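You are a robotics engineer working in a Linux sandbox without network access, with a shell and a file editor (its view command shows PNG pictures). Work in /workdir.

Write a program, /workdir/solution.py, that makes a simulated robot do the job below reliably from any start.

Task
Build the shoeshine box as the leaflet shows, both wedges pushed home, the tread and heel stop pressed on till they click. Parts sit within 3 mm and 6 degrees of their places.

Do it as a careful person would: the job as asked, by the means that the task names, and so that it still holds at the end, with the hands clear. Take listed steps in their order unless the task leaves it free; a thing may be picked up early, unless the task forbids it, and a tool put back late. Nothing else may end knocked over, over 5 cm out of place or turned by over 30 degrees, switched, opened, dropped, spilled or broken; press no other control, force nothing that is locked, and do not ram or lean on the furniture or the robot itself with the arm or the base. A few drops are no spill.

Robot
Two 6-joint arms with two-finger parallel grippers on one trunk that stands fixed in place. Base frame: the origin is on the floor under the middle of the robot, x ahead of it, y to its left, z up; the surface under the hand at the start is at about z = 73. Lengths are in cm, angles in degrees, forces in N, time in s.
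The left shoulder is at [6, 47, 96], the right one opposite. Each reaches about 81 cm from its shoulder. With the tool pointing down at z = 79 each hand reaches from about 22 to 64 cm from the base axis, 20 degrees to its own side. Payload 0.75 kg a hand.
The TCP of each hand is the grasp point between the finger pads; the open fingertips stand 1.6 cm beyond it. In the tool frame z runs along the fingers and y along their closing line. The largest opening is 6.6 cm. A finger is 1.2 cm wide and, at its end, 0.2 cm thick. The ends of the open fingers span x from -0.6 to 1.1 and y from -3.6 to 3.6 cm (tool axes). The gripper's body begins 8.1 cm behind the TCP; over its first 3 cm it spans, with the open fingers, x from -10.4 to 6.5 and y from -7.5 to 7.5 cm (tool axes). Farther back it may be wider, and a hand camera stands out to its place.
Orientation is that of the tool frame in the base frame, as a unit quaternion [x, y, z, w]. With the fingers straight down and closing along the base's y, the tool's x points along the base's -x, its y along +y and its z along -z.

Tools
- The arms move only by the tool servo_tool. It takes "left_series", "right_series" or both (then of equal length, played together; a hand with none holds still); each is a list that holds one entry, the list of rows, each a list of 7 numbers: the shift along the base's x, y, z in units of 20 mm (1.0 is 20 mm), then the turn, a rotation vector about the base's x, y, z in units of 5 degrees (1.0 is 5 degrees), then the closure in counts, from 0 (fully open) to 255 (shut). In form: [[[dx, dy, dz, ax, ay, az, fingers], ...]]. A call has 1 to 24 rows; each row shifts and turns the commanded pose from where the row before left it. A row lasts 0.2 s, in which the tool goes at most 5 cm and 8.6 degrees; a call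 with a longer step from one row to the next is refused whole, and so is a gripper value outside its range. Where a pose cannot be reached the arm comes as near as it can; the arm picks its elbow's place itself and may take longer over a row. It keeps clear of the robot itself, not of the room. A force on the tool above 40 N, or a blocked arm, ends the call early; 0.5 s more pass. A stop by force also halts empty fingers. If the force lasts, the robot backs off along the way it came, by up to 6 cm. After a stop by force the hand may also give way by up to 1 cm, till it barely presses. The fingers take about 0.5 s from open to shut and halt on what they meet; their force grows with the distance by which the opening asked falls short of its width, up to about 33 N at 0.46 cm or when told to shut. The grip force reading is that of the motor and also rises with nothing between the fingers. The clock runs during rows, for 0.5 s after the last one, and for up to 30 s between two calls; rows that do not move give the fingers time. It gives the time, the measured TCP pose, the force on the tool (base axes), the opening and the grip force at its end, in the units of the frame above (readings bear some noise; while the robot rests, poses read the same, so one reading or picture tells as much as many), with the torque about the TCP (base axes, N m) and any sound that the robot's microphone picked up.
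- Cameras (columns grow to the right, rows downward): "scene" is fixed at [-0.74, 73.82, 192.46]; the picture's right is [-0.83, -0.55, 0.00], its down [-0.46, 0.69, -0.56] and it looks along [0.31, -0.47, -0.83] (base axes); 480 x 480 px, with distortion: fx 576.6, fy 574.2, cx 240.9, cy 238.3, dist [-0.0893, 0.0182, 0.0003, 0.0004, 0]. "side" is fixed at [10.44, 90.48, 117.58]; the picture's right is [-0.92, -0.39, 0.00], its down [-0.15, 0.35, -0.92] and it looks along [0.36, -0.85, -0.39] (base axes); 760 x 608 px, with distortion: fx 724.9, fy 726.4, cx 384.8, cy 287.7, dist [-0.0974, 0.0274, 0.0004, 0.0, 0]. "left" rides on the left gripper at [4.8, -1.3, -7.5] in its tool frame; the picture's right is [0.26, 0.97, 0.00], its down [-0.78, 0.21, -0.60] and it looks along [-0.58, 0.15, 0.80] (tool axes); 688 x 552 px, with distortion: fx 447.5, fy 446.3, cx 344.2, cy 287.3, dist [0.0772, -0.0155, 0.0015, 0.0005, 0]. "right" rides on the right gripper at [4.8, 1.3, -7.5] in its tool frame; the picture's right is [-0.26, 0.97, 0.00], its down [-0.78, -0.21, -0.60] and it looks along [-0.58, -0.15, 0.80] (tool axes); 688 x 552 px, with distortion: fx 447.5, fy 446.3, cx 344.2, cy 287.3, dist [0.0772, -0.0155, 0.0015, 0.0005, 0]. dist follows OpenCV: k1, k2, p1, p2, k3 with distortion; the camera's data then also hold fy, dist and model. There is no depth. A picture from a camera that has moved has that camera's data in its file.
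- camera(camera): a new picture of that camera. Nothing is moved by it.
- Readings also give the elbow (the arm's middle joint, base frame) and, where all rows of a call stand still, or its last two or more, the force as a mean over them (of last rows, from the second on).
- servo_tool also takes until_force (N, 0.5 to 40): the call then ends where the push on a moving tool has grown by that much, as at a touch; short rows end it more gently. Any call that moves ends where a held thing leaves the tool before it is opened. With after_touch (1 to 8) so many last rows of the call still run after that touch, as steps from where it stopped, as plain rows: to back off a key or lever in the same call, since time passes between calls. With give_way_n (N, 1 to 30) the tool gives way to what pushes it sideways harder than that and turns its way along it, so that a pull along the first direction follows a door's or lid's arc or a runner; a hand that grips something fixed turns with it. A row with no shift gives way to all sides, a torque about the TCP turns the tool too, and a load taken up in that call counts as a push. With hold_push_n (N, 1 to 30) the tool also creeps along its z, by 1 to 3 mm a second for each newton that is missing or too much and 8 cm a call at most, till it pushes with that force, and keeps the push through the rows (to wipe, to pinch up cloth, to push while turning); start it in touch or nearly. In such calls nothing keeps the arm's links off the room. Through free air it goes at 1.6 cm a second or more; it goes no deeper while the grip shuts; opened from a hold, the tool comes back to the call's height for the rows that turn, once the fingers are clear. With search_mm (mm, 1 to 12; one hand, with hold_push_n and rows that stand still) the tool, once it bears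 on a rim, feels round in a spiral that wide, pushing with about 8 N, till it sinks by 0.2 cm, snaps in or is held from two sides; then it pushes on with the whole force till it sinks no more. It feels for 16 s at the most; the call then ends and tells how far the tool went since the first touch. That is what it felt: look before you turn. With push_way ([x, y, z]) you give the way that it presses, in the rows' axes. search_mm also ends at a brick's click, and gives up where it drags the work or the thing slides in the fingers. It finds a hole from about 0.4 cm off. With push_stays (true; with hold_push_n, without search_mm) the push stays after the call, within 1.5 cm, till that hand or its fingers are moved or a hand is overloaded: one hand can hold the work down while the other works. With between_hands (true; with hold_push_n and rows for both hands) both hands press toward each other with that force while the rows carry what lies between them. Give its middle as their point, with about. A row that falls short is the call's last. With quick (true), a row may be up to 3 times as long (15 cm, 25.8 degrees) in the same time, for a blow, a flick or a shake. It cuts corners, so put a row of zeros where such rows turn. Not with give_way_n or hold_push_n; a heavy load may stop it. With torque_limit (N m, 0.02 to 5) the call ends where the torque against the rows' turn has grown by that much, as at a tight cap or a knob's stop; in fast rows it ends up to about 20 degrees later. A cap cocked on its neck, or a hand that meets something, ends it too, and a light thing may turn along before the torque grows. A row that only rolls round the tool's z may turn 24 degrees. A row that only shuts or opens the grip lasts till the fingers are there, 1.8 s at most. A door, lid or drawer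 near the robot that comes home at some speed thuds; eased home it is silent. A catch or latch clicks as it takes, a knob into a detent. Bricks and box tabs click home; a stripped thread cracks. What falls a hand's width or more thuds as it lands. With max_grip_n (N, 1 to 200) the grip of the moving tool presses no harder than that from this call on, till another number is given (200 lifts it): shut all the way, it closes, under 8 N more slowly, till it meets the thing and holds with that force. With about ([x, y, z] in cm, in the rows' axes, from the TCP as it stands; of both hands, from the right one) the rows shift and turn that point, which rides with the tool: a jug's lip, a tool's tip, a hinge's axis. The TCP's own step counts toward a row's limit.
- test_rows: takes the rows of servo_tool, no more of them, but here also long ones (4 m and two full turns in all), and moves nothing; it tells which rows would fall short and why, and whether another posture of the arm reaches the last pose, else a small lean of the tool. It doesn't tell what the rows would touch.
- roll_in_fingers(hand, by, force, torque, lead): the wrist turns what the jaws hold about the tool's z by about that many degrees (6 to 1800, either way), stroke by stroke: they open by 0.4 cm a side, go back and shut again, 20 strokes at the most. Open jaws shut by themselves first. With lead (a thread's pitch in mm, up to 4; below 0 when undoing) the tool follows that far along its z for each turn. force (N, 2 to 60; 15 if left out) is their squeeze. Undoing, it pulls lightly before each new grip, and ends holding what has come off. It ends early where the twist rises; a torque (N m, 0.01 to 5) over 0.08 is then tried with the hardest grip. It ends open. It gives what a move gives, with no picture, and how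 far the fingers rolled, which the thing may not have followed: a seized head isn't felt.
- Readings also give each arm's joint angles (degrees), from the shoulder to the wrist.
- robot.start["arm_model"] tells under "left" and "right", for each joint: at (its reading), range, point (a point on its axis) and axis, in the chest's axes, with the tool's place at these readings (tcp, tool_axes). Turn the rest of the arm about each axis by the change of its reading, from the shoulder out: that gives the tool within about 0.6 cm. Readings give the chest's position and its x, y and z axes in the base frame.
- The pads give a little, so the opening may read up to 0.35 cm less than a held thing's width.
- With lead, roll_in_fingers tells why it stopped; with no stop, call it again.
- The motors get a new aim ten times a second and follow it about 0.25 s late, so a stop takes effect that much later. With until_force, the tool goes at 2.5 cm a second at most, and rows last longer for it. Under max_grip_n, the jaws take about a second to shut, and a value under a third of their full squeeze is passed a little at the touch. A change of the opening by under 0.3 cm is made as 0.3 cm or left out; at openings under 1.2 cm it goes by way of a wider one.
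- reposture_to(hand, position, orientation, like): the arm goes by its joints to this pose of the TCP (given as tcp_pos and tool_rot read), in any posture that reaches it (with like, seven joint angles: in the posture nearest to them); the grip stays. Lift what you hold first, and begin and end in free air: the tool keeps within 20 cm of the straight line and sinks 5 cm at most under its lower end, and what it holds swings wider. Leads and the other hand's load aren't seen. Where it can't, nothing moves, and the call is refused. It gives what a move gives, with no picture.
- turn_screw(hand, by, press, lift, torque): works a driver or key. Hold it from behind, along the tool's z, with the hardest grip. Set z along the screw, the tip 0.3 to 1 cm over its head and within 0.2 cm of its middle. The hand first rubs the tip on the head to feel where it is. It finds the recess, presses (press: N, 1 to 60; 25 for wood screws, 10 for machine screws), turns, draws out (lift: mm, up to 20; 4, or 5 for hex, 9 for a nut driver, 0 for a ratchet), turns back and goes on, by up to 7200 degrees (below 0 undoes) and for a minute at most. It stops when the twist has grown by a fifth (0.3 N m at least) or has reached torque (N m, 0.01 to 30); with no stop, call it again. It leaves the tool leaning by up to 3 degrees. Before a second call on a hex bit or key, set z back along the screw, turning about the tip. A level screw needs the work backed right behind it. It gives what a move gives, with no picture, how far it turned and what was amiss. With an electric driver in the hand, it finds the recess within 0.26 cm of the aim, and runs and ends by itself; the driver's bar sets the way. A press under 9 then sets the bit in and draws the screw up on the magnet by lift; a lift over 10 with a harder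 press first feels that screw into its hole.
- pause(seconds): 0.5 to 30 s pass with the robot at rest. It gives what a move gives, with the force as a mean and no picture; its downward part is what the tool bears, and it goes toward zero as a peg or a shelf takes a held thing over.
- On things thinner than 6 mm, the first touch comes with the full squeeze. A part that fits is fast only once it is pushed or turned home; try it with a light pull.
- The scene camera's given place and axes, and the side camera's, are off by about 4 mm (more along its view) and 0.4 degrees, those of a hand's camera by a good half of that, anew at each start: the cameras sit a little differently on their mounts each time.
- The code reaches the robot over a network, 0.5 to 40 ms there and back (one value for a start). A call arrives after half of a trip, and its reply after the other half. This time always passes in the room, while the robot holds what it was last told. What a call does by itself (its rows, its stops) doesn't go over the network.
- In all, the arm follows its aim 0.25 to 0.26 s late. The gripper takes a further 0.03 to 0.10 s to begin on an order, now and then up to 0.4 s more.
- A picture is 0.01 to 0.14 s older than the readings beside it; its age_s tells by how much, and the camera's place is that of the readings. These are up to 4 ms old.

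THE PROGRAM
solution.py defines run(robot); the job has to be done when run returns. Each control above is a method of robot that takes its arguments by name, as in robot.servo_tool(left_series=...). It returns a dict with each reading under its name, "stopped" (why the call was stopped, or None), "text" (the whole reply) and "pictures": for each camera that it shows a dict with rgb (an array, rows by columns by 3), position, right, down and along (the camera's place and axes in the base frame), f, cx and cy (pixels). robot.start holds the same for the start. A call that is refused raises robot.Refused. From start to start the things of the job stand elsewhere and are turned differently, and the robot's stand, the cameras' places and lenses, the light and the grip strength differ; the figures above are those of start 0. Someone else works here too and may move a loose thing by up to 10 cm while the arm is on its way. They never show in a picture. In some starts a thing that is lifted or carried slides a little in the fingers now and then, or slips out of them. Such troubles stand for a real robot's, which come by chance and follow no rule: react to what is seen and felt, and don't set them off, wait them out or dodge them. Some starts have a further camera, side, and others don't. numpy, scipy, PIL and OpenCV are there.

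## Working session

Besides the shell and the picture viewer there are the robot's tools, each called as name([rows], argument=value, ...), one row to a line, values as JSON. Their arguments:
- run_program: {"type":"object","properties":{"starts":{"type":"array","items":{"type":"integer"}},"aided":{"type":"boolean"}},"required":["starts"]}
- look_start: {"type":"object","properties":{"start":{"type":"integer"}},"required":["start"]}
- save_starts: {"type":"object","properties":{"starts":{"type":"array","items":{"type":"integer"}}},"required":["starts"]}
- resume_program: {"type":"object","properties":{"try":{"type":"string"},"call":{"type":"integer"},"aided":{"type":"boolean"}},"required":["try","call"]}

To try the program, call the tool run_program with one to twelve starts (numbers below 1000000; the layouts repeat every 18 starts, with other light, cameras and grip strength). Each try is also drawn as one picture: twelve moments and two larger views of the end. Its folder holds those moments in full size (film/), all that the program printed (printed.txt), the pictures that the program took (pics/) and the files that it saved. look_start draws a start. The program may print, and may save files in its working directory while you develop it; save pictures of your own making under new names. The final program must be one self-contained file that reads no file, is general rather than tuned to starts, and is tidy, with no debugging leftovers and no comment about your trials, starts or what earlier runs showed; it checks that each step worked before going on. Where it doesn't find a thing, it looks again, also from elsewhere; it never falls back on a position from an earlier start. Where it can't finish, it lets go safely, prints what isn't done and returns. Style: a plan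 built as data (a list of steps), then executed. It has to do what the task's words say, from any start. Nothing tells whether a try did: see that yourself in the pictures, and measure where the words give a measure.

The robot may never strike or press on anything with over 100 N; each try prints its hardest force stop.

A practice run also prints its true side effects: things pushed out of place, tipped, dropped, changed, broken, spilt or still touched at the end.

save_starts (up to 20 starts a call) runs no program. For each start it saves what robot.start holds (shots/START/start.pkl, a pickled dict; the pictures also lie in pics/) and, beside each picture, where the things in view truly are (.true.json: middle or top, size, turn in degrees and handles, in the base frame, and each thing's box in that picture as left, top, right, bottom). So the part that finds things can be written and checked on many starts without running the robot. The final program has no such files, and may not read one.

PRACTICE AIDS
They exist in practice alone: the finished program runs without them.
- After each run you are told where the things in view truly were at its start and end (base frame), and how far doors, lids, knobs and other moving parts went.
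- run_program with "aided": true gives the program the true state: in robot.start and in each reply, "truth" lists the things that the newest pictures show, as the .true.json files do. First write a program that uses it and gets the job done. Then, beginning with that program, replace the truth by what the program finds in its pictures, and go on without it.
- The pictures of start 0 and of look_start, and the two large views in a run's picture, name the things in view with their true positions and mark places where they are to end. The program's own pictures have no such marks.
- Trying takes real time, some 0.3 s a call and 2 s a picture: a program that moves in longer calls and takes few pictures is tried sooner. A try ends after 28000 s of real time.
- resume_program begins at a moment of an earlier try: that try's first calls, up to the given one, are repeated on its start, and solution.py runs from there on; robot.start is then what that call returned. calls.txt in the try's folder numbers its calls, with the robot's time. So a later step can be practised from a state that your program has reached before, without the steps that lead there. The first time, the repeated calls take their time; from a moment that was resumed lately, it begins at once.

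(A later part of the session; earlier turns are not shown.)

View /tmp/a.png

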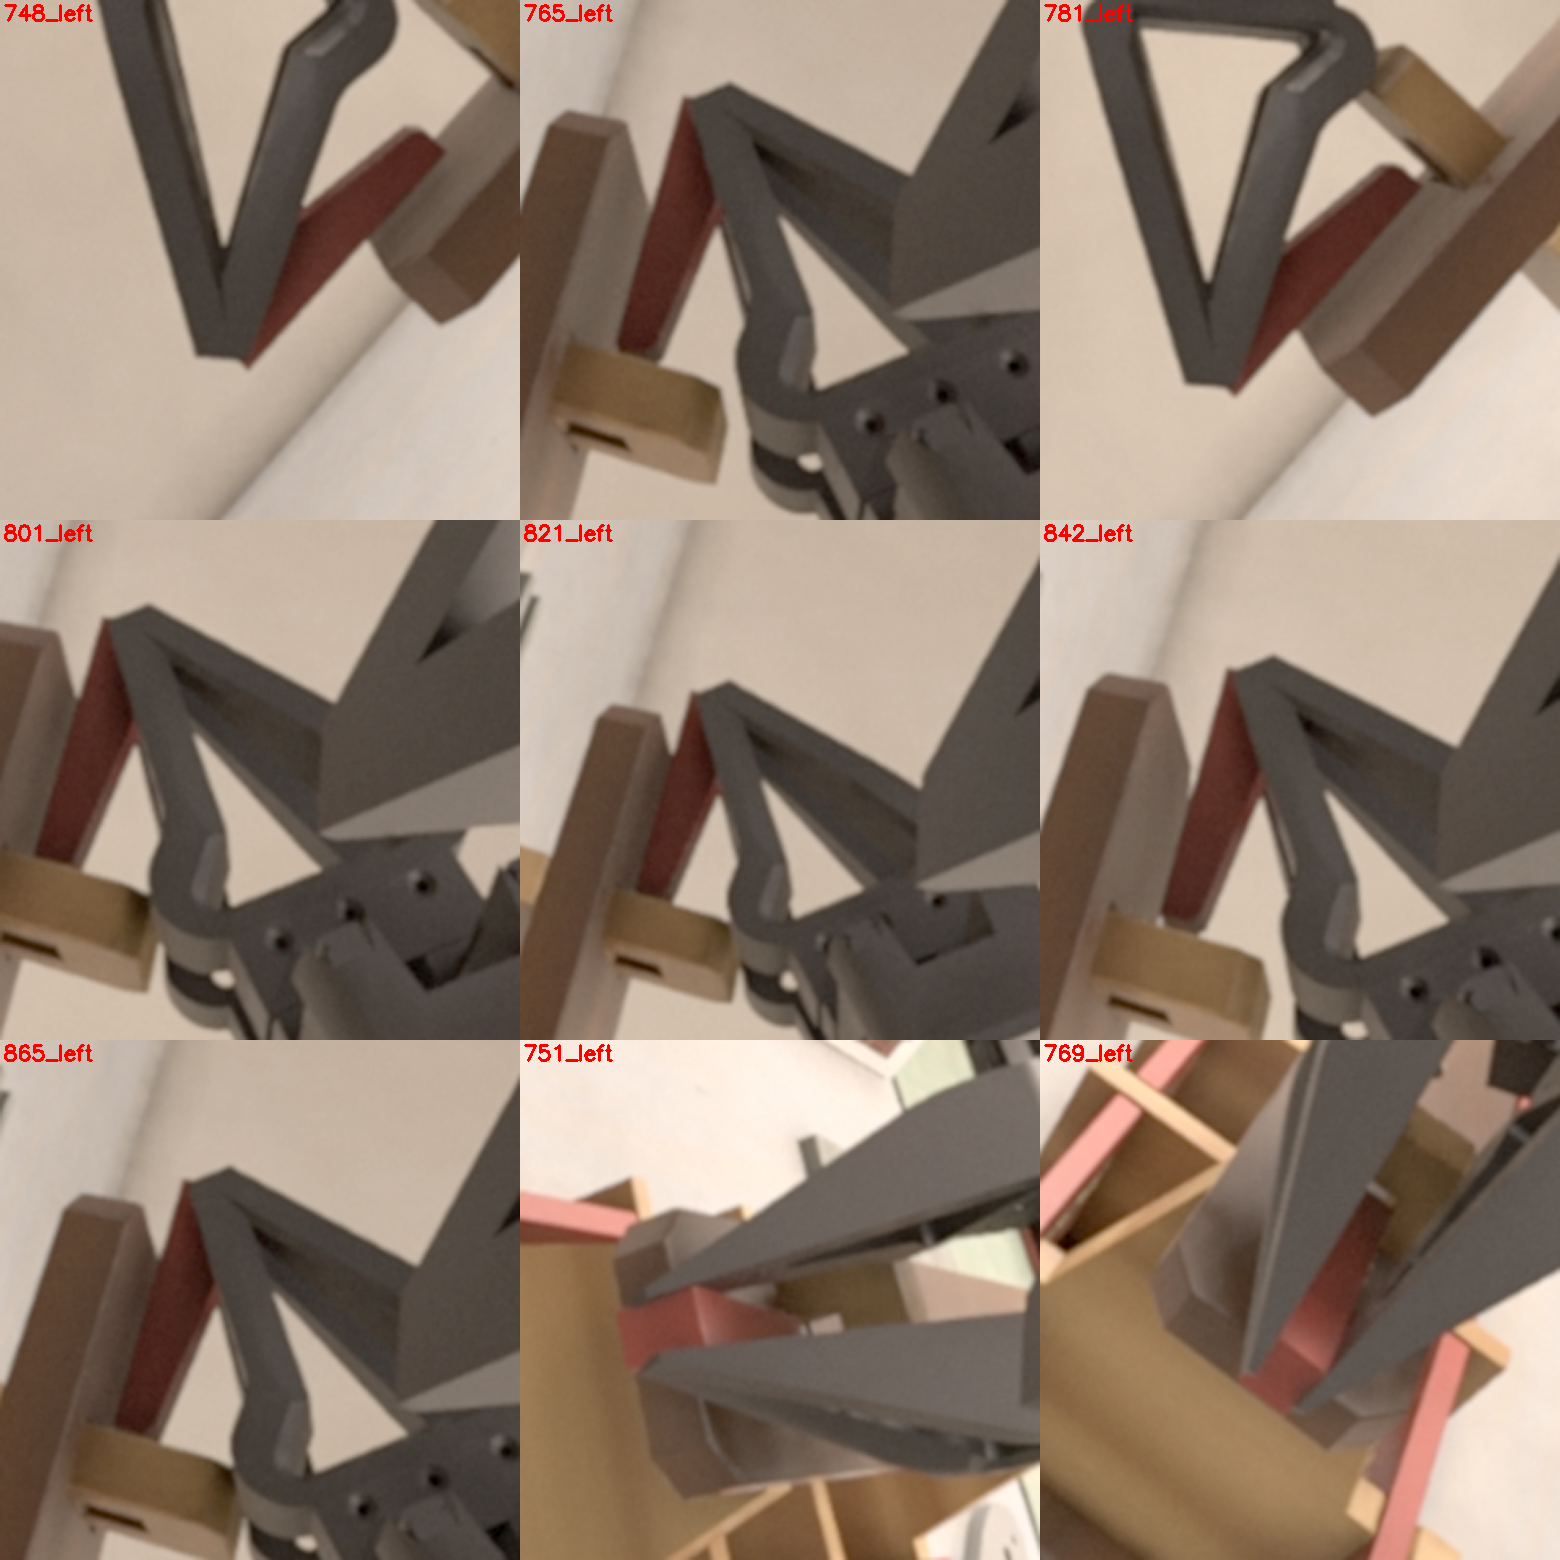

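```bash
cd /workdir && cat src/40_planning.py
```

```text
# ---------------------------------------------------------------- ways to hold the parts

PAD = np.array([0.22, 0.0, 0.8])
TIP_CORNERS = np.array([(-0.35, 0, TIP), (0.8, 0, TIP)])
LEANS = np.arange(-60, 61, 7.5)


@dataclass
class Grasp:
    pose: np.ndarray
    width: float
    opening: float
    cost: float
    rise: float = 1.0


def pointing(way, closing, pad, lowest=None):
    """The tool pose with its pads' middle at a point, or raised from there till its fingertips end at a height."""
    way = unit(way - (way @ closing) * closing)
    pose = frame(np.c_[np.cross(closing, way), closing, way], pad)
    pose[:3, 3] -= pose[:3, :3] @ PAD
    if lowest is not None:
        pose[2, 3] += lowest - carry(pose, TIP_CORNERS)[:, 2].min()
    return pose


def grasps(closing, width, pads, lowest=None, leans=LEANS, gap=0.8, cost=0.0):
    """Grasps across one width at each pad point (x, y, z, cost), with every lean and both ways round."""
    return [Grasp(pointing(turn(closing, lean) @ -Z, sign * closing, pad[:3], lowest), width,
                  min(width + 2 * gap, WIDEST), cost + pad[3])
            for pad in pads for lean in leans for sign in (1, -1)]


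def spaced(offsets, height, cost_per_cm):
    return [(x, 0, height, abs(x) * cost_per_cm) for x in offsets]


def nipping(closing, width, middle, depth, cost=0.0):
    """Grasps from all round that end with the fingertips a little beyond a point."""
    choices = grasps(closing, width, [(*middle, 0)], leans=np.arange(-180, 180, 7.5), cost=cost)
    return [Grasp(g.pose @ at(z=PAD[2] - TIP + depth), g.width, g.opening, g.cost) for g in choices]


def laid_over(height, choices, roll=90):
    """Grasps that are given for a part as it lies rolled over, with its origin so high over the table."""
    return [replace(grasp, pose=frame(turn(X, -roll)) @ at(z=-height) @ grasp.pose) for grasp in choices]


def by_strips(width, middle, along, gap):
    """Grasps for a board that lies flat, across the strip between a notch and its end."""
    choices = grasps(X, width, [(x, -along, 0, 0) for x in (-middle, middle)], 0.1, LEANS[1:-1], gap, 6)
    return [replace(grasp, rise=0.0) for grasp in choices]


def by_faces(thickness, half_width, offsets):
    """Grasps for a flat part that has come to stand on its edge."""
    pads = [(x, -thickness / 2, half_width - 1.2, abs(x) / 2) for x in offsets]
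    return laid_over(0, grasps(Y, thickness, pads, leans=LEANS[::2], gap=0.6, cost=8))


GRASPS = {
    END: grasps(X, 3.0, [(0, 0, 15.6, 0)], leans=LEANS[1:-1]) + grasps(X, 3.0, [(0, 0, 15.6, 3)], leans=(-60, 60))
    + grasps(Y, 1.2, [(0, 0, 14.4, 0), (0, 0, 11.5, 0.5)])
    + laid_over(0.6, by_strips(1.3, 7.35, 5.4, 0.2) + grasps(X, 3.0, [(0, -15.2, 0, 0)], 0.1, cost=12)),
    SIDE: grasps(Y, 0.9, spaced((0, -1.5, 1.5, -6.5, 6.5), 5.4, 0.4))
    + grasps(Y, 0.9, spaced((0, -6.5, 6.5), 6.15, 0.4), gap=0.45, cost=2)
    + laid_over(0.45, by_strips(1.84, 13.08, 1.8, 0.35)),
    DIVIDER: grasps(Y, 0.9, spaced((0, -2, 2, -3.5, 3.5), 5.4, 0.3)) + laid_over(0.45, by_strips(1.3, 7.35, 1.8, 0.2)),
    BRIDGE: grasps(Y, 5.5, spaced((0, -1.5, 1.5, -3, 3), 0, 1), lowest=0.2) + by_faces(1.4, 2.75, (0, -4, 4)),
    WEDGE: grasps(Y, 1.0, [(-2.3, 0, 0, 0), (-0.8, 0, 0, 0)], lowest=0.2)
    + grasps(X, 5.6, [(0, 0, 0, 0)], lowest=0.15, leans=LEANS[4:-4], cost=4)
    + nipping(X, 5.6, (0, 0, 0.4), 0.1, 8) + nipping(X, 5.6, (0, 0, 0.4), -0.1, 10),
    PILLAR: nipping(Y, 3.0, (0, 0, 2.2), 0.9) + nipping(Y, 3.0, (0, 0, 2.9), 0.7, 1),
    FOOTREST: grasps(Y, 4.0, [(-1.0, 0, 0, 0)], lowest=0.18) + by_faces(1.2, 2.4, (0, -4, 4)),
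    TREAD: grasps(Y, 4.4, [(0, 0, 0, 0)], lowest=0.1) + grasps(Y, 4.4, [(0, 0, 0, 0)], lowest=0.3, gap=0.4, cost=3)
    + grasps(X, 6.2, [(0, 0, 0, 0)], lowest=0.1, cost=5) + nipping(X, 6.2, (0, 0, 0.35), 0.5, 12)
    + laid_over(0.8, grasps(Y, 4.4, [(0, 0, 0, 0)], 0.1, cost=3), 180),
    HEEL: nipping(X, 4.0, (0, 0, 0.8), 0.3) + nipping(X, 4.0, (0, 0, 0.85), 0.0, 2)
    + nipping(Y, 1.4, (0, 0, 0.7), 0.45, 1)
    + laid_over(0.7, grasps(Y, 1.4, [(0, -0.7, 0, 0)], 0.3, LEANS[6:-6], cost=5)),
}
STRIP_GRASPS = [grasp for tilt in (0, -12, 12) for grasp in grasps(
    turn(Y, tilt) @ X, 1.84, [(x, y, 0, abs(y) / 4) for x in (-13.08, 13.08) for y in (0, -2, 2)],
    0.55, LEANS[2:-2:2], 0.35, abs(tilt) / 4)]


# ---------------------------------------------------------------- room to move

PARK = np.array([-5, -25, 110, 0, 90, 0.0])
EASY_LOW, EASY_HIGH = np.array([-100, -50, 58, -90, 35, -150]), np.array([100, 45, 130, 90, 105, 150])
HARD_LOW, HARD_HIGH = np.array([-120, -75, 30, -150, 14, -168]), np.array([120, 64, 152, 150, 119, 168])
FAR, SHUNNED = 4.0, 25
LOW_SPOTS = np.array([(-0.35, 0, TIP, 0.04), (0.8, 0, TIP, 0.04), (5.5, 0, -8.0, 1.85), (-9.6, 0, -11.2, 3.25)])
POKES = np.array([turn(Z, a) @ turn(Y, 180 - lean) @ turn(Z, roll) for lean in (0, 15, 30, 45)
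                  for a in range(0, 360, 20 if lean else 360) for roll in range(0, 360, 20)])


def strain(q):
    """How near joint angles come to the arm's limits: 0 when easy, endless when beyond them."""
    over = np.maximum((EASY_LOW - q) / (EASY_LOW - HARD_LOW), (q - EASY_HIGH) / (HARD_HIGH - EASY_HIGH)).clip(0)
    return np.where((over <= 1).all(-1), 4 * (over ** 2).sum(-1), np.inf)


def placed(poses, balls):
    centres = carry(poses, balls[..., :3])
    return np.concatenate([centres, np.broadcast_to(balls[..., 3:], centres.shape[:-1] + (1,))], -1)


def specks(points):
    return np.c_[points, np.zeros(len(points))]


def ball_gap(balls, others):
    gaps = np.linalg.norm(balls[..., None, :3] - others[:, :3], axis=-1) - balls[..., None, 3] - others[:, 3]
    return gaps.min((-1, -2))


def gap_to_base(arm, balls):
    level = np.linalg.norm((balls[..., :3] - arm.linkage.shoulder)[..., :2], axis=-1) - 8.5
    return (np.hypot(level.clip(0), (balls[..., 2] - 97).clip(0)) + level.clip(None, 0) - balls[..., 3]).min(-1)


def crowding(arm, q, opening):
    """How far the hand, where the robot takes it to be, comes into the room that the robot keeps round its body."""
    hand = placed(arm.nominal.forward(q), hand_balls(arm.side, opening))
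    fingers = hand[..., :-len(HAND_BALLS), :3]
    slab = STAND.distance(fingers.reshape(-1, 3)).reshape(fingers.shape[:-1]).min(-1)
    return np.maximum(0.9 - slab, (3.6 - gap_to_base(arm, hand)) / 1.5).clip(0)


class Scene:
    """The things that have been found, whatever else stands about, and the tool poses that have led to trouble."""

    def __init__(self):
        self.things, self.surroundings, self.shunned = [], None, []

    def of(self, *kinds):
        return [thing for thing in self.things if thing.kind in kinds]

    def but(self, *things):
        return [thing for thing in self.things if thing not in things]

    def gaps(self, balls, things):
        """For each set of balls, the least gap to the things, the surroundings, the robot's stand and the table."""
        centres, radii = balls[..., :3].reshape(-1, 3), balls[..., 3].ravel()
        gap = np.minimum(centres[:, 2] - radii - TABLE, FAR)
        low, high = centres.min(0) - radii.max() - FAR, centres.max(0) + radii.max() + FAR
        for thing in [STAND, *things]:
            if (thing.middle + thing.kind.reach > low).all() and (thing.middle - thing.kind.reach < high).all():
                local = carry(inverse(thing.pose), centres)
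                near = (np.abs(local - thing.kind.middle) - thing.kind.half).max(1) - radii < gap
                gap[near] = np.minimum(gap[near], thing.kind.distance(local[near]) - radii[near])
        if self.surroundings is not None:
            gap = np.minimum(gap, self.surroundings.distance(centres) - radii)
        return gap.reshape(balls.shape[:-1]).min(-1)

    def room(self, arm, path, opening, things, load=None):
        """The gap round an arm, and round a load given as balls in the tool frame, at each of a path's postures."""
        tools = arm.linkage.forward(path)
        hand = placed(tools, hand_balls(arm.side, opening))
        parts = [hand, link_balls(arm.linkage, path)] + ([] if load is None else [placed(tools, load)])
        return np.minimum(self.gaps(np.concatenate(parts, -2), things), gap_to_base(arm, hand))


def bulk(arm, q):
    """Balls that take in a whole arm, with its fingers and what they hold, for keeping the arms apart."""
    extra = [(0, 0, -4.5, 5.5), (0, 0, -0.5, 4)]
    if arm.held:
        skin = carry(arm.grasp, arm.held.kind.skin)
        extra += [(*point, 2) for point in skin[np.unique(np.round(skin / 3), axis=0, return_index=True)[1]]]
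    hand = np.vstack([HAND_BALLS * (1, SIDES[arm.side], 1, 1), extra])
    return np.concatenate([placed(arm.linkage.forward(q), hand), link_balls(arm.linkage, q)], -2)


def stepped(arm, stops, pace=1.0):
    """A path that runs through joint angles in short steps."""
    pieces = []
    for start, end in zip(stops, stops[1:]):
        far = apart(*arm.linkage.forward(np.array([start, end])))[0]
        pieces.append(np.linspace(start, end, int(max(np.abs(end - start).max() / 4.5, far / 2.2) / pace) + 2)[1:])
    return np.vstack(pieces)


def way_out(arm, q, gaps, random):
    """Postures that lead from a cramped one up into the open, each step where there is most room."""
    stops = [q]
    while len(stops) < 16 and gaps(stops[-1][None]).min() < 2.5:
        tool = arm.linkage.forward(stops[-1])
        twists = random.normal((0, 0, 0.6, 0, 0, 0), (0.6, 0.6, 0.4, 1.5, 1.5, 1.5), (40, 6))
        near = arm.solve(motions(twists, tool[:3, 3]) @ tool)
        kept = np.isfinite(strain(near))
        if not kept.any():
            break
        room = -np.log(np.exp(-gaps(near[kept])).sum(1))
        stops.append(near[kept][np.argmax(room + 0.4 * twists[kept, 2] - strain(near[kept]) / 8)])
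    return stops


def route(scene, arm, goal, other):
    """A path of joint angles to the goal that keeps clear of all things and of the other arm, or None."""
    things, random = scene.but(arm.held, other.held), np.random.default_rng(0)
    load = specks(carry(arm.grasp, arm.held.kind.skin)) if arm.held else None
    opening, obstacle = max(arm.opening, WIDEST * (1 - arm.closure / 255)), bulk(other, other.q)

    inland = scene.surroundings.edge + 8 if arm.held else 0

    def gaps(path):
        return np.c_[scene.room(arm, path, opening, things, load), ball_gap(bulk(arm, path), obstacle) - 1.5]

    def risk(path):
        """The length of a path, in which steps count more where a load could fall far or out of reach."""
        x, _, z = carry(arm.linkage.forward(path) @ arm.grasp, arm.held.kind.middle[None])[:, 0].T
        return (1 + (inland - x).clip(0) + (x - 52).clip(0) / 3 + (z - 92).clip(0) / 5).sum()

    def risk_with_grazing(path):
        return risk(path) + 4 * ((FAR - gaps(path[::2])[:, 0]) ** 2).sum()

    def over(ends):
        """The simplest way from one posture to another that gains room on leaving them."""
        tools, end_gaps = arm.linkage.forward(ends), gaps(ends)

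        def free(path):
            if not np.isfinite(strain(path[1:-1])).all() and np.isfinite(strain(ends)).all():
                return False
            far = np.linalg.norm(arm.linkage.forward(path)[:, None, :3, 3] - tools[:, :3, 3], axis=-1)
            needed = np.minimum((end_gaps - 0.3 + 0.15 * far[..., None]).min(1), 1.8)
            return all((gaps(path[k::4]) >= needed[k::4]).all() for k in range(min(4, len(path))))

        def raised(k, lift, pull):
            inward = X if tools[k, 0, 3] < inland else unit((arm.linkage.shoulder - tools[k, :3, 3]) * (1, 1, 0))
            return arm.solve(shifted(tools[k], lift * Z + pull * inward))

        ways = [[]] + [[raised(0, a, a / 3), raised(1, b, b / 3)] for a, b in
                       ((3, 3), (7, 1), (1, 7), (7, 7), (13, 2), (2, 13), (13, 7), (7, 13), (13, 13), (20, 7), (7, 20))]
        for _ in range(150 if arm.held else 80):
            middle = ends.mean(0) + random.normal((0, -14, 0, 0, 0, 0), (14, 12, 14, 12, 12, 12))
            first, last = (raised(k, random.uniform(0, 12), random.uniform(0, 8)) for k in (0, 1))
            ways.append([first, middle, last])
        paths = (stepped(arm, [ends[0], *way, ends[1]]) for way in ways if np.isfinite(way).all())
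        if not arm.held:
            return next(filter(free, paths), None)
        return min(itertools.islice(filter(free, sorted(paths, key=risk)), 9), key=risk_with_grazing, default=None)

    path = over(np.array([arm.q, goal]))
    if path is not None:
        return path
    first, last = (np.array(way_out(arm, q, gaps, random)) for q in (arm.q, goal))
    if all((gaps(stops) >= np.minimum(gaps(stops[:1]) - 0.05, 0.4)).all() for stops in (first, last)):
        path = over(np.array([first[-1], last[-1]]))
    if path is not None:
        return np.vstack([stepped(arm, [arm.q, *first], 0.5), path, stepped(arm, [last[-1], *last[::-1]], 0.5)])
    return None


def backed(tool, far=4.5, rise=1.0):
    """Where the tool stands before it takes hold, and after it has let go: back along its axis, and rising."""
    return frame(place=far * unit(rise * Z - tool[..., :3, 2])) @ tool


def tightness(gap, least):
    return np.where(gap > least, 12 * np.maximum(0.35 - gap, 0), np.inf)


def hold_costs(scene, arm, choices, poses, shifts, things=None):
    """The cost of each grasp on a thing at each pose, if the hand must also pass the shifts and back away.

    Without things, only the arm's reach counts.
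    """
    tools, rises = poses[:, None] @ np.array([g.pose for g in choices]), np.array([[g.rise] for g in choices])
    stops = np.stack([tools, backed(tools, 2, rises), backed(tools, rise=rises), *(shifted(tools, s) for s in shifts)])
    q = arm.solve(stops)
    lean, roll = np.degrees(np.arccos(np.clip(-tools[..., 2, 2], -1, 1))), np.abs(tools[..., 2, 1])
    cost = strain(q).max(0) + (lean / 40) ** 2 + np.where(roll < 0.65, 6 * roll, np.inf)
    lowest = (tools[..., 2, :3] @ LOW_SPOTS[:, :3].T - LOW_SPOTS[:, 3]).min(-1) + tools[..., 2, 3]
    cost[(lean > 75) | (lowest < TABLE)] = np.inf
    for tool in scene.shunned:
        alike = np.abs((stops * tool)[..., 1:3].sum(-2)).min(-1) > 0.96
        cost += SHUNNED * (alike & (np.abs(stops - tool)[..., 3].max(-1) < 1.5)).any(0)
    if things is not None and np.isfinite(cost).any():
        open_to = np.broadcast_to([grasp.opening for grasp in choices], cost.shape)
        kept = np.isfinite(cost)
        others = [thing for thing in things if np.abs(carry(poses[0], thing.kind.middle) - thing.middle).max() > 0.01]
        gap = np.min([scene.room(arm, stop[kept], open_to[kept], things if k < 3 else others)
                      for k, stop in enumerate(q)], 0)
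        cost[kept] += tightness(gap, 0.04) + 10 * crowding(arm, q[0][kept], open_to[kept])
    return cost


def best_poke(scene, arm, part, point, way, shift, obstacle=None):
    """The cost and the best pose for shut fingertips to come along a way, touch a part at a point and shift it."""
    corners = carry(frame(POKES), [(x, y, 0) for x in (-0.57, 0.57) for y in (-0.2, 0.2)])
    ahead = corners @ way
    share = np.exp((ahead - ahead.max(1, keepdims=True)) / 0.08)
    touch = (corners * share[..., None]).sum(1) / share.sum(1)[:, None] * (1, 1, 0)
    touch += (ahead.max(1) - touch @ way)[:, None] * way
    poses = frame(POKES, point - POKES @ (PAD[0], 0, TIP) - touch)
    starts, ends = shifted(poses, -1.2 * way), shifted(poses, shift)
    q = arm.solve(np.stack([backed(starts), starts, ends, backed(ends)]))
    costs = (strain(q).max(0) + 6 * (1 - POKES[..., 2] @ unit(0.7 * way - Z)) + np.abs(q[1] - arm.q).max(1) / 150
             + 4 * np.abs(POKES[..., 2, 0] * way[2]))
    order = np.argsort(costs)[:np.isfinite(costs).sum()]
    for some in np.array_split(order, len(order) // 50 + 1) if len(order) else ():
        gap = np.minimum(scene.room(arm, q[:2, some], 0.0, scene.things),
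                         scene.room(arm, q[2:, some], 0.0, scene.but(part))).min(0)
        if obstacle is not None:
            gap = np.minimum(gap, ball_gap(bulk(arm, q[:, some]), obstacle).min(0) - 1)
        if gap.max() > 0.15:
            total = costs[some] + tightness(gap, 0.15) + 10 * crowding(arm, q[1, some], 0.0)
            return total.min(), poses[some[total.argmin()]]
    return np.inf, None


def vantages(scene, arm, obstacle, point, distances):
    """Postures, clear of all things, from which the arm's camera sees a point between and beyond its fingers."""
    bearings, slopes, rolls = range(0, 360, 20), (12, 27, 43, 60, 78), range(0, 360, 30)
    grid = np.array(list(itertools.product(bearings, slopes, distances, rolls)), float)
    sight = turn(Z, grid[:, 0]) @ turn(Y, 90 + grid[:, 1]) @ turn(Z, grid[:, 3])
    eye = frame(sight, point - grid[:, 2:3] * sight[..., 2])
    q = arm.solve(eye @ inverse(frame(turn(Y, -24), (4.8, 1.3 * arm.linkage.sign, -7.5))))
    cost = strain(q) + np.abs(q - arm.q).max(1) / 150
    q, cost = q.reshape(-1, 12, 6), np.nan_to_num(cost, nan=np.inf, posinf=np.inf).reshape(-1, 12)
    order = np.argsort(cost, 1)[:, :2]
    q, cost = np.take_along_axis(q, order[..., None], 1), np.take_along_axis(cost, order, 1)
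    kept = cost < 4
    if kept.any():
        kept[kept] = ((scene.room(arm, q[kept], WIDEST, scene.things) > 2) & (crowding(arm, q[kept], WIDEST) == 0)
                      & (ball_gap(bulk(arm, q[kept]), obstacle) > 3.5))
    if kept.any():
        between_fingers = placed(arm.linkage.forward(q[kept]), specks(FINGER_SKIN * (1, 0, 1)))
        kept[kept] = scene.gaps(between_fingers, scene.things) > 1.5
    kept[:, 1] &= ~kept[:, 0]
    return q[kept], cost[kept]


def telling(view, thing, things, pivot):
    """How much a view tells of a thing's pose about a pivot, as an information matrix."""
    points, ways, weight = outline(view, thing, things, 40)
    sight = points - view.eye
    pull = unit(np.cross(ways, sight)) * view.matrix[0, 0] / np.linalg.norm(sight, axis=1, keepdims=True)
    twists = np.c_[pull, np.cross(points - pivot, pull) / 6]
    weight = weight / (1 + (np.linalg.norm(points - pivot, axis=1) / 8) ** 2)
    return (twists.T * weight) @ twists / 4
```

```bash
cd /workdir && cat src/15_body.py; cat src/55_making_room.py
```

```text
# ---------------------------------------------------------------- the robot's own shape

TIP = 1.7
FINGER_LEVELS = np.array([(TIP, -0.35, 0.8, 0.0, 0.2), (-3.9, -2.35, 2.8, 0.5, 2.7),
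                          (-4.6, -2.5, 2.95, 0.6, 2.9), (-7.0, -1.7, 2.1, 1.0, 2.9)])


def finger_points(heights, grown=0.0):
    """Points round one finger's cross sections, with y counted outward from its pad, too close for a board between."""
    rows = [[np.interp(-z, -FINGER_LEVELS[:, 0], column) for column in FINGER_LEVELS.T] for z in heights]
    return np.array([(x, y, z + grown) for z, x0, x1, y0, y1 in rows
                     for y, step in ((y0 - grown / 2, 2.5), (y1 + grown, 0.85))
                     for x in np.linspace(x0 - grown, x1 + grown, max(int((x1 - x0) / step) + 2, 3))])


FINGER_SKIN = finger_points([TIP, 1.1, 0.5, -0.2, -1.0, -1.9, -2.9, -3.9, -4.6, -5.8])
FINGER_SHADE = np.unique(ConvexHull(finger_points(FINGER_LEVELS[:, 0], 0.2)).equations.round(4), axis=0)
HAND_BALLS = np.array(
    [(x, y, -8.65, 1.2) for x in (-2.0, -0.5, 1.0) for y in np.linspace(-6.4, 6.4, 9)]
    + [(3.6, 1.3, -8.5, 1.1), (5.5, 1.3, -8.0, 1.5), (-0.6, 0, -11.6, 3.0), (-0.3, 0, -15.5, 3.4), (0, 0, -20, 3.8),
       (-4.5, 0, -12.2, 2.0), (-7.6, 0, -12.2, 2.9), (-9.6, 0, -11.2, 2.9)])


def hand_balls(side, opening):
    """Balls (x, y, z, radius) in the tool frame that stand for the fingers and the hand."""
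    finger = np.c_[FINGER_SKIN, np.zeros(len(FINGER_SKIN))] + np.multiply.outer(opening, [(0, 0.5, 0, 0)])
    hand = np.broadcast_to(HAND_BALLS * (1, SIDES[side], 1, 1) + (0, 0, 0, 0.3), np.shape(opening) + HAND_BALLS.shape)
    return np.concatenate([finger, finger * (1, -1, 1, 1), hand], -2)


def link_balls(linkage, q):
    """Balls (x, y, z, radius) in the base frame that stand for the upper arm and the forearm."""
    pivots = linkage.chain(q)[1]
    steps = np.linspace(0.15, 1, 6)[:, None]
    spans = [pivots[..., k, None, :] * (1 - steps) + pivots[..., k + 1, None, :] * steps for k in (1, 2)]
    centres = np.concatenate(spans, -2)
    return np.concatenate([centres, np.full(centres.shape[:-1] + (1,), 4.0)], -1)


class Posture:
    """An arm as it truly stands."""

    def __init__(self, linkage, q, opening):
        self.linkage, self.q, self.opening, self.tool = linkage, q, opening, linkage.forward(q)

    def balls(self):
        hand = HAND_BALLS * (1, self.linkage.sign, 1, 1)
        return np.vstack([np.c_[carry(self.tool, hand[:, :3]), hand[:, 3]], link_balls(self.linkage, self.q)])

    def hides(self, eye, points, own):
        hidden = np.zeros(len(points), bool)
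        back = inverse(self.tool)
        for s in (1, -1):
            start, ends = (carry(back, p) * (1, s, 1) - Y * self.opening / 2 for p in (eye, points))
            here, there = (p @ FINGER_SHADE[:, :3].T + FINGER_SHADE[:, 3] for p in (start, ends))
            outer = here > 0
            with np.errstate(divide="ignore", invalid="ignore"):
                enter = np.where(there[:, outer] < 0, here[outer] / (here - there)[:, outer], 2).max(1)
                leave = np.where(there[:, ~outer] > 0, here[~outer] / (here - there)[:, ~outer], 1).min(1)
            hidden |= enter < leave
        if not own:
            balls, rays = self.balls(), points - eye
            length = np.linalg.norm(rays, axis=1, keepdims=True)
            along = rays / length @ (balls[:, :3] - eye).T
            off = ((balls[:, :3] - eye) ** 2).sum(1) - along ** 2
            hidden |= ((off < (balls[:, 3] + 0.4) ** 2) & (along > 0) & (along < length)).any(1)
        return hidden


# ---------------------------------------------------------------- moving loose parts about

AWKWARD, EASY_ENOUGH, HARD, HOPELESS, EXTRA_MOVE = 8, 16, 32, 90, 10
PUT_DOWN = {
    END: [(0, 0, 0, 4), (90, 0, 0, 8)], SIDE: [(0, 0, 0, 0), (90, 0, 0, 8)], DIVIDER: [(0, 0, 0, 0), (90, 0, 0, 8)],
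    **dict.fromkeys((BRIDGE, FOOTREST), [(0, 0, 0, 0)] * 4 + [(0, 55, 0, 6), (0, -55, 0, 6)]),
    WEDGE: [(0, 0, 0, 0)] * 4 + [(roll, tilt, 0, 3) for roll in (0, 90, -90) for tilt in (-20, 20)],
    PILLAR: [(0, 0, 0, 0), (90, 0, 0, 5)],
    TREAD: [(0, 0, 0, 3)] * 2 + [(0, 0, -72, 6), (0, 0, 72, 6)],
    HEEL: [(90, 0, 0, 0), (90, 22, 0, 2), (180, 0, 0, 0)],
}
cheapness = itemgetter(0)


def transfer_costs(shop, arm, kind, pose, shifts, things, choices=None):
    """For each grasp, the cost of holding a part in a pose, and the twin of that pose in which it is least."""
    poses = pose @ kind.twins
    costs = hold_costs(shop.scene, arm, choices or GRASPS[kind], poses, shifts, things)
    return costs.min(0), poses[costs.argmin(0)]


@dataclass
class Transfer:
    """A way to move a part: the poses in which the grasp takes it and gives it."""
    cost: float = np.inf
    arm: Arm = None
    grasp: Grasp = None
    start: np.ndarray = None
    end: np.ndarray = None


def best_transfer(shop, part, pose, shifts, around=None):
    """The cheapest way to bring a part to a pose, with these things around."""
    kind, best = part.kind, Transfer()
    around = shop.scene.but(part) if around is None else around
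    legs = ((part.pose, [LIFT * Z], around + [part]), (pose, shifts, around + [Thing(kind, pose)]))
    for arm in shop.arms:
        rough = sum(transfer_costs(shop, arm, kind, p, s, None)[0] for p, s, _ in legs) + [g.cost for g in GRASPS[kind]]
        choices = [GRASPS[kind][k] for k in np.argsort(rough)[:2400 // len(kind.twins)] if rough[k] < best.cost]
        if choices:
            (taking, starts), (giving, ends) = (transfer_costs(shop, arm, kind, *leg, choices) for leg in legs)
            costs = taking + giving + [grasp.cost for grasp in choices]
            g = costs.argmin()
            if costs[g] < best.cost:
                best = Transfer(costs[g], arm, choices[g], starts[g], ends[g])
    return best


def rename(arm, end, pose):
    """Counts the held part as that twin of itself which has this pose where it would have had the end pose."""
    twin = inverse(end) @ pose
    arm.held.pose, arm.grasp = arm.held.pose @ twin, arm.grasp @ twin


def pick_up(shop, part, transfer, pose):
    """Takes a part, so that the transfer ends with it in this pose."""
    part.pose = transfer.start
    note(" grasp", transfer.arm.side, part.kind.name, transfer.cost, transfer.grasp.width, (transfer.start @ transfer.grasp.pose)[:3, 2], (transfer.end @ transfer.grasp.pose)[:3, 2], transfer.arm.solve(transfer.end @ transfer.grasp.pose))
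    shop.take(transfer.arm, part, transfer.grasp)
    rename(transfer.arm, transfer.end, pose)


def best_relay(shop, part, pose, shifts):
    """The cheapest way for one hand to pass a board to the other in the air, which then brings it to a pose.

    Returns the whole cost and the two transfers.
    """
    kind, around, random = part.kind, shop.scene.but(part), np.random.default_rng(0)
    airs = frame(Rotation.random(3000, random).as_matrix(), random.uniform((30, -12, 88), (46, 18, 104), (3000, 3)))
    airs, own, best = airs @ frame(place=-kind.middle), [grasp.cost for grasp in GRASPS[kind]], (np.inf, None, None)

    def options(arm, there, passing):
        costs, twins = transfer_costs(shop, arm, kind, there, passing, around + [Thing(kind, there)])
        kept = np.argsort(costs + own)[:20]
        choices = [GRASPS[kind][g] for g in kept]
        return choices, twins[kept], hold_costs(shop.scene, arm, choices, airs, []) + (costs + own)[kept]

    def sweep(arm, tool):
        """The arm's postures as the hand comes or leaves, and what they cost."""
        q = arm.solve(np.array([backed(tool, far, 0) for far in (0, 4.5, STANDOFF)]))
        return q, strain(q).max()

    for giver, taker in (shop.arms, shop.arms[::-1]):
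        gives, starts, first = options(giver, part.pose, [LIFT * Z])
        takes, ends, second = options(taker, pose, shifts)
        costs = np.nan_to_num(first[:, :, None] + second[:, None], nan=np.inf, posinf=np.inf) + EXTRA_MOVE
        for k, g, t in zip(*np.unravel_index(np.argsort(costs, None)[:600], costs.shape)):
            if not costs[k, g, t] < best[0]:
                break
            (one, strained), (two, more) = sweep(giver, airs[k] @ gives[g].pose), sweep(taker, airs[k] @ takes[t].pose)
            cost = costs[k, g, t] + strained + more
            if (cost < best[0] and ball_gap(bulk(giver, one), np.vstack(bulk(taker, two))).min() > 0.5
                    and shop.scene.gaps(specks(carry(airs[k], kind.skin)), around) > 3.5
                    and min(shop.scene.room(a, q, WIDEST, around).min() for a, q in ((giver, one), (taker, two))) > 2):
                best = (cost, Transfer(cost, giver, gives[g], starts[g], airs[k]),
                        Transfer(cost, taker, takes[t], airs[k], ends[t]))
    return best


def relay(shop, part, first, second, pose):
    pick_up(shop, part, first, first.end)
    note(" relay", second.arm.side, second.grasp.width, first.end[:3, 3], (first.end @ second.grasp.pose)[:3, 2], second.arm.solve(first.end @ second.grasp.pose), second.arm.solve(second.end @ second.grasp.pose))
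    shop.hand_over(first.arm, first.end, second.grasp)
    rename(second.arm, second.end, pose)


def gap_between(things, others):
    skin = np.vstack([thing.skin for thing in things])
    return min((other.distance(skin).min() for other in others), default=np.inf)


def free_places(shop, part):
    """Poses in which a part can be let go safely and out of the way, the poses that it settles into, and costs.

    The table of put-downs gives the roll that it settles into, its tilts from that about x and y, and a cost.
    """
    kind, random, count = part.kind, np.random.default_rng(0), 12000
    others = shop.scene.but(part) + [ghost for ghost in shop.reserved if ghost.kind is not kind]
    ways = PUT_DOWN.get(kind, [(0, 0, 0, 0)])
    rests = np.array([[kind.resting(turn(Y, y) @ turn(X, roll + x)), kind.resting(turn(X, roll))]
                      for roll, x, y, _ in ways])
    picks, some_yaws = random.integers(len(ways), size=count), 90 * random.integers(0, 4, count)
    spots = at(*random.uniform((23, -50), (62, 45), (count, 2)).T, 0,
               np.where(np.arange(count) % 2, random.uniform(0, 360, count), some_yaws))
    poses, settled, dislike = spots @ rests[picks, 0], spots @ rests[picks, 1], np.array(ways)[picks, 3]
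    points = carry(settled, np.vstack([kind.skin[::len(kind.skin) // 20 + 1], kind.hull[::len(kind.hull) // 24 + 1]]))
    plan, surroundings = table_plan(others), shop.scene.surroundings
    gap = plan(points).min(1)
    kept = np.flatnonzero((gap > 1.3) & (table_plan([], surroundings.top)(points).min(1) > 0.3))[:500]
    points = carry(settled[kept], np.vstack([kind.skin, (kind.skin + kind.middle) / 2]))
    gap[kept] = plan(points).min(1)
    kept = kept[(gap[kept] > 1.3) & (surroundings.distance(points).min(1) > 1)]
    stands = [Thing(kind, tray.pose @ at(-4.5, -4, 2.4, yaw)) for tray in shop.scene.of(TRAY) if kind is TREAD
              for yaw in (0, 20, 70, 90, 110, 160)]
    own = np.reshape([thing.pose for thing in stands + shop.reserved if thing.kind is kind and gap_between(
        [thing], [other for other in others if other.kind is not TRAY]) > 0.7], (-1, 4, 4))
    return (np.vstack([poses[kept], own]), np.vstack([settled[kept], own]),
            np.r_[dislike[kept] + 1.2 * np.maximum(4 - gap[kept], 0), np.zeros(len(own))])


def rough_costs(shop, kind, places, leg):
    """For each place, about what it costs to move a part between there and the pose of a leg."""
    totals = [np.full(len(places), np.inf)]
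    for arm in shop.arms:
        costs = transfer_costs(shop, arm, kind, *leg)[0] + [grasp.cost for grasp in GRASPS[kind]]
        kept = [g for g in np.argsort(costs)[:70] if np.isfinite(costs[g])]
        for twin in kind.twins[::len(kind.twins) // 8 + 1] if kept and len(places) else ():
            held = hold_costs(shop.scene, arm, [GRASPS[kind][g] for g in kept], places @ twin, [])
            totals.append((held + costs[kept]).min(1))
    return np.min(totals, 0)


def detour_costs(shop, kind, places, settled, costs, leg):
    """For each place, the cost of bringing a part from there to the pose of a leg, with up to two more stops."""
    def table(arm, poses):
        return np.array([transfer_costs(shop, arm, kind, pose, [3 * Z], leg[2] + [Thing(kind, pose)])[0]
                         for pose in poses])

    own = np.array([grasp.cost for grasp in GRASPS[kind]])
    taking = np.array([table(arm, settled) + own for arm in shop.arms])
    giving, tilted = taking - own, (places != settled).any((1, 2))
    if tilted.any():
        giving[:, tilted] = [table(arm, places[tilted]) for arm in shop.arms]
    onward = last = np.array([transfer_costs(shop, arm, kind, *leg)[0] for arm in shop.arms])
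    for _ in range(2):
        rests = (taking + onward[:, None]).min((0, 2))
        onward = np.minimum(last, (giving + (EXTRA_MOVE + costs + rests)[:, None]).min(1))
    return (taking + onward[:, None]).min((0, 2))


def best_stop(shop, part, pose, shifts, then, waiting):
    """The best place to put a part down, such that it can be brought from there to a pose with things then around.

    It is kept away from the waiting parts. Returns the whole cost, the transfer there, and the poses in which
    the part is let go and settles.
    """
    kind, (places, settled, costs) = part.kind, free_places(shop, part)
    if waiting and len(places):
        costs = costs + 2 * np.maximum(6 - table_plan(waiting)(carry(settled, kind.hull)).min(1), 0)
    firsts = costs + rough_costs(shop, kind, places, (part.pose, [LIFT * Z], shop.scene.things))

    def search(seconds, exact):
        best, rough = (np.inf, None, None, None), firsts + seconds
        for tries in range(min(len(places), 100)):
            k = rough.argmin()
            if not rough[k] < best[0] - 1 or (tries > 24 and best[1]):
                break
            first = best_transfer(shop, part, places[k], [3 * Z])
            if first.arm:
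                whole = costs[k] + first.cost + exact(Thing(kind, settled[k]), seconds[k])
                best = min(best, (whole, first, places[k], settled[k]), key=cheapness)
            unlike = np.abs(places - places[k])[:, :3].max((1, 2))
            rough += 3 * (unlike < 1.2) + (unlike < 5) * (not first.arm)
            rough[k] = np.inf
        return best

    leg = (pose, shifts, then)
    straight = search(rough_costs(shop, kind, settled, leg), lambda there, _: best_transfer(shop, there, *leg).cost)
    if straight[0] < HARD or np.isinf(firsts).all():
        return straight
    rarity = np.unique(places[:, 2, :3].round(2), axis=0, return_inverse=True, return_counts=True)
    some = np.argsort(np.random.default_rng(0).random(len(places)) * rarity[2][rarity[1].ravel()] * (1 + costs))[:130]
    detours = np.full(len(places), HOPELESS - 30.0)
    detours[some] = np.minimum(detour_costs(shop, kind, places[some], settled[some], costs[some], leg), detours[some])
    roundabout = search(detours, lambda there, cost: cost + min(taking_cost(shop, there, then), 30))
    return min(straight, roundabout, key=cheapness)


def put_away(shop, arm):
    """Sets down what an arm holds, on the best free place that it reaches with the grasp that it has."""
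    part, scene = arm.held, shop.scene
    places, _, cramped = free_places(shop, part)
    poses, cramped = (places[:, None] @ part.kind.twins).reshape(-1, 4, 4), np.repeat(cramped, len(part.kind.twins))
    held, far = [arm.hold], np.linalg.norm(poses[:, :3, 3] - part.middle, axis=1)
    costs = hold_costs(scene, arm, held, poses, [])[:, 0] + cramped + far / 10
    some = np.argsort(costs)[:100]
    costs = costs[some] + hold_costs(scene, arm, held, poses[some], [], scene.but(part))[:, 0]
    if np.isinf(costs.min(initial=np.inf)):
        raise Trouble(f"there is no place to put the {part.kind.name} down")
    shop.set_down(arm, poses[some[costs.argmin()]])


def empty_hands(shop, but=None):
    for arm in shop.arms:
        if arm.held and arm is not but:
            put_away(shop, arm)


def first_touch(part, point, way):
    line = point - np.arange(part.kind.reach, 0, -0.05)[:, None] * way
    return line[np.argmax(part.distance(line) < 0.05)]


def best_rake(shop, part):
    """The best way to slide a part into the open, by a push from behind or with the fingertips on top of it.

    Returns the arm, its pose at the touch, the way it comes, the shift, and the small parts that are in the way.
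    """
    small = [other for other in shop.loose(*SMALL_KINDS) if other is not part and other not in lying_on(shop, part)]
    solid, firm = shop.scene.but(part, *small, *lying_on(shop, part)), table_plan([], shop.scene.surroundings.top)
    across = part.pose[:3, 1] if abs(part.pose[2, 1]) < 0.7 else part.pose[:3, 2]
    ways = turn(Z, np.arange(0, 360, 90 if part.kind.reach > 5 else 30)) @ unit(across * (1, 1, 0))
    options, best = [], (np.inf,)

    def meets(moved, others):
        return gap_between(moved, others) < min(0.5, gap_between([part], others) - 0.2)

    for way, far in itertools.product(ways, (1.5, 2.2, 3, 4.5, 6, 9, 13)):
        moved = [Thing(part.kind, shifted(part.pose, way * far * k / 3)) for k in (1, 2, 3)]
        if not meets(moved, solid) and firm(moved[-1].middle) > min(2, firm(part.middle) - 0.4):
            hit = [other for other in small if meets(moved, [other])]
            around = solid + [other for other in small if other not in hit]
            short = Thing(part.kind, shifted(part.pose, way * (far - 0.6)))
            after = max(taking_cost(shop, there, around) for there in (short, moved[-1]))
            lengthwise = part.kind.reach > 5 and abs(way @ across) < 0.3
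            options.append((after + far / 3 + 4 * len(hit) + 4 * lengthwise, way, far, hit))
    for cost, way, far, hit in sorted(options, key=cheapness):
        touches = [(first_touch(part, np.r_[part.middle[:2], part.skin[:, 2].min() + 0.6], way), way, 0)]
        if part.kind.reach > 5 and np.ptp(part.skin[:, 2]) < 2:
            touches.append((first_touch(part, part.middle, -Z), -Z, 5))
        for arm, (point, coming, dislike) in itertools.product(shop.arms, touches):
            if cost + dislike < best[0]:
                poke, pose = best_poke(shop.scene, arm, part, point, coming, way * far)
                best = min(best, (cost + dislike + poke, arm, pose, coming, way * far, hit), key=cheapness)
    return best[1:]


def rake(shop, part, arm, pose, coming, shift):
    note(" rake", part.kind.name, arm.side, coming, shift)
    rig, start, riders = shop.rig, shifted(pose, -1.2 * coming), lying_on(shop, part)
    pressed, stroke = shifted(pose, 0.3 * coming * Z), shift - 0.8 * coming[2] * unit(shift)
    rig.grip(arm, 0)
    shop.travel(arm, backed(start))
    rig.settle(arm, backed(start, 1.8), within=(0.15, 0.15, 0.3), tries=3)
    rig.settle(arm, start, within=(0.2, 0.2, 0.12), step=0.5, tries=3)
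    path = [rig.line(arm, pressed, 0.3), rig.line(arm, shifted(pressed, stroke), 0.3, pressed)]
    rig.follow(arm, np.vstack(path), dwell=2)
    note("  raked", twist_to(shifted(pressed, shift), arm.tool), rig.reply[arm.side + "_wrist_force"])
    rig.slide(arm, shifted(arm.tool, -0.9 * coming), 0.4)
    rig.slide(arm, backed(arm.tool), 0.8)
    for thing in [part, *riders]:
        thing.pose = shifted(thing.pose, shift)


def lying_on(shop, thing):
    return [other for other in shop.loose() if other is not thing and other.middle[2] > thing.middle[2] + 0.2
            and gap_between([other], [thing]) < 0.3]


def taking_cost(shop, part, around):
    return min(transfer_costs(shop, arm, part.kind, part.pose, [LIFT * Z], around + [part])[0].min()
               for arm in shop.arms)


def hindrance(shop, part, waiting):
    """A loose neighbour that keeps the hands from a part, if there is one."""
    near = [other for other in shop.loose(*SMALL_KINDS, FOOTREST, BRIDGE)
            if other not in (part, *waiting) and gap_between([other], [part]) < 8]
    near.sort(key=lambda other: gap_between([other], [part]) + other.kind.reach / 5)
    now, alone = (min(taking_cost(shop, part, shop.scene.but(part, *gone)), 30) for gone in ([], near))
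    if alone > now - 1:
        return None
    without = [taking_cost(shop, part, shop.scene.but(part, other)) for other in near]
    return near[np.argmin(without)] if min(without) < now - 1 else max(
        near, key=lambda other: taking_cost(shop, part, shop.scene.but(part, *near) + [other]))


def loosen(shop, part, waiting=()):
    """Makes one move that helps the hands to get at a part: takes a neighbour away, or rakes the part out."""
    neighbour = hindrance(shop, part, waiting)
    suffices = neighbour and neighbour.kind.reach <= part.kind.reach and taking_cost(shop, part, []) < AWKWARD
    push = None if suffices else best_rake(shop, part)
    if push and not push[-1]:
        rake(shop, part, *push[:-1])
        shop.inspect(part, 5)
    elif push or neighbour:
        move_aside(shop, push[-1][0] if push else neighbour, (*waiting, part))
    else:
        raise Trouble(f"no hand gets at the {part.kind.name}")


def draw_rack_out(shop, part):
    """Slides the rack a little, once at most, if a board in it stands too near the robot to be taken well."""
    rack = shop.scene.of(RACK)[0]
    way, riders = rack.pose[:3, 1], lying_on(shop, rack)
    shift = 3 * way
    if shop.rack_drawn or part not in riders or STAND.distance(part.skin).min() > 3.5:
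        return
    moved, others = Thing(RACK, shifted(rack.pose, shift)), shop.scene.but(rack, *riders)
    cheek = carry(rack.pose, np.array([0, CHEEKS[-8][0], 2.2]))
    pokes = [(*best_poke(shop.scene, arm, rack, cheek, way, shift), arm) for arm in shop.arms]
    cost, pose, arm = min(pokes, key=cheapness)
    note(" rack", cost, gap_between([moved], others))
    if np.isfinite(cost) and gap_between([moved], others) > 0.2:
        shop.rack_drawn = True
        rake(shop, rack, arm, pose, way, shift)
        shop.inspect(part, 3)


def fetch(shop, part, pose, shifts, then=None, waiting=()):
    """Uncovers a part and moves it about till a hand holds it with a grasp that can bring it to a pose.

    Given the things that will stand around then, the part is only put in a good place for that.
    """
    if part in waiting:
        raise Trouble(f"the {part.kind.name} is hemmed in")
    for other in lying_on(shop, part):
        move_aside(shop, other, (*waiting, part))
    shop.inspect(part)
    draw_rack_out(shop, part)
    for moves in range(7):
        direct = Transfer() if then else best_transfer(shop, part, pose, shifts)
        if direct.cost < EASY_ENOUGH:
            return pick_up(shop, part, direct, pose)
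        cost, transfer, place, settled = best_stop(shop, part, pose, shifts, then or shop.scene.but(part), waiting)
        note(" direct", direct.cost, "stop", cost, place is not None and place[:3, 3])
        if part.kind in (END, SIDE, DIVIDER) and not then and cost > EASY_ENOUGH:
            whole, first, second = best_relay(shop, part, pose, shifts)
            note(" relaying", whole)
            if whole < min(direct.cost, cost + 4):
                return relay(shop, part, first, second, pose)
        if direct.cost < cost + 4:
            return pick_up(shop, part, direct, pose)
        if not transfer:
            loosen(shop, part, waiting)
            continue
        pick_up(shop, part, transfer, place)
        shop.set_down(transfer.arm, place)
        part.pose = settled
        shop.inspect(part, 3)
        if then and (cost < HOPELESS or moves > 1):
            return None
    raise Trouble(f"no grasp takes the {part.kind.name} where it has to go")
```

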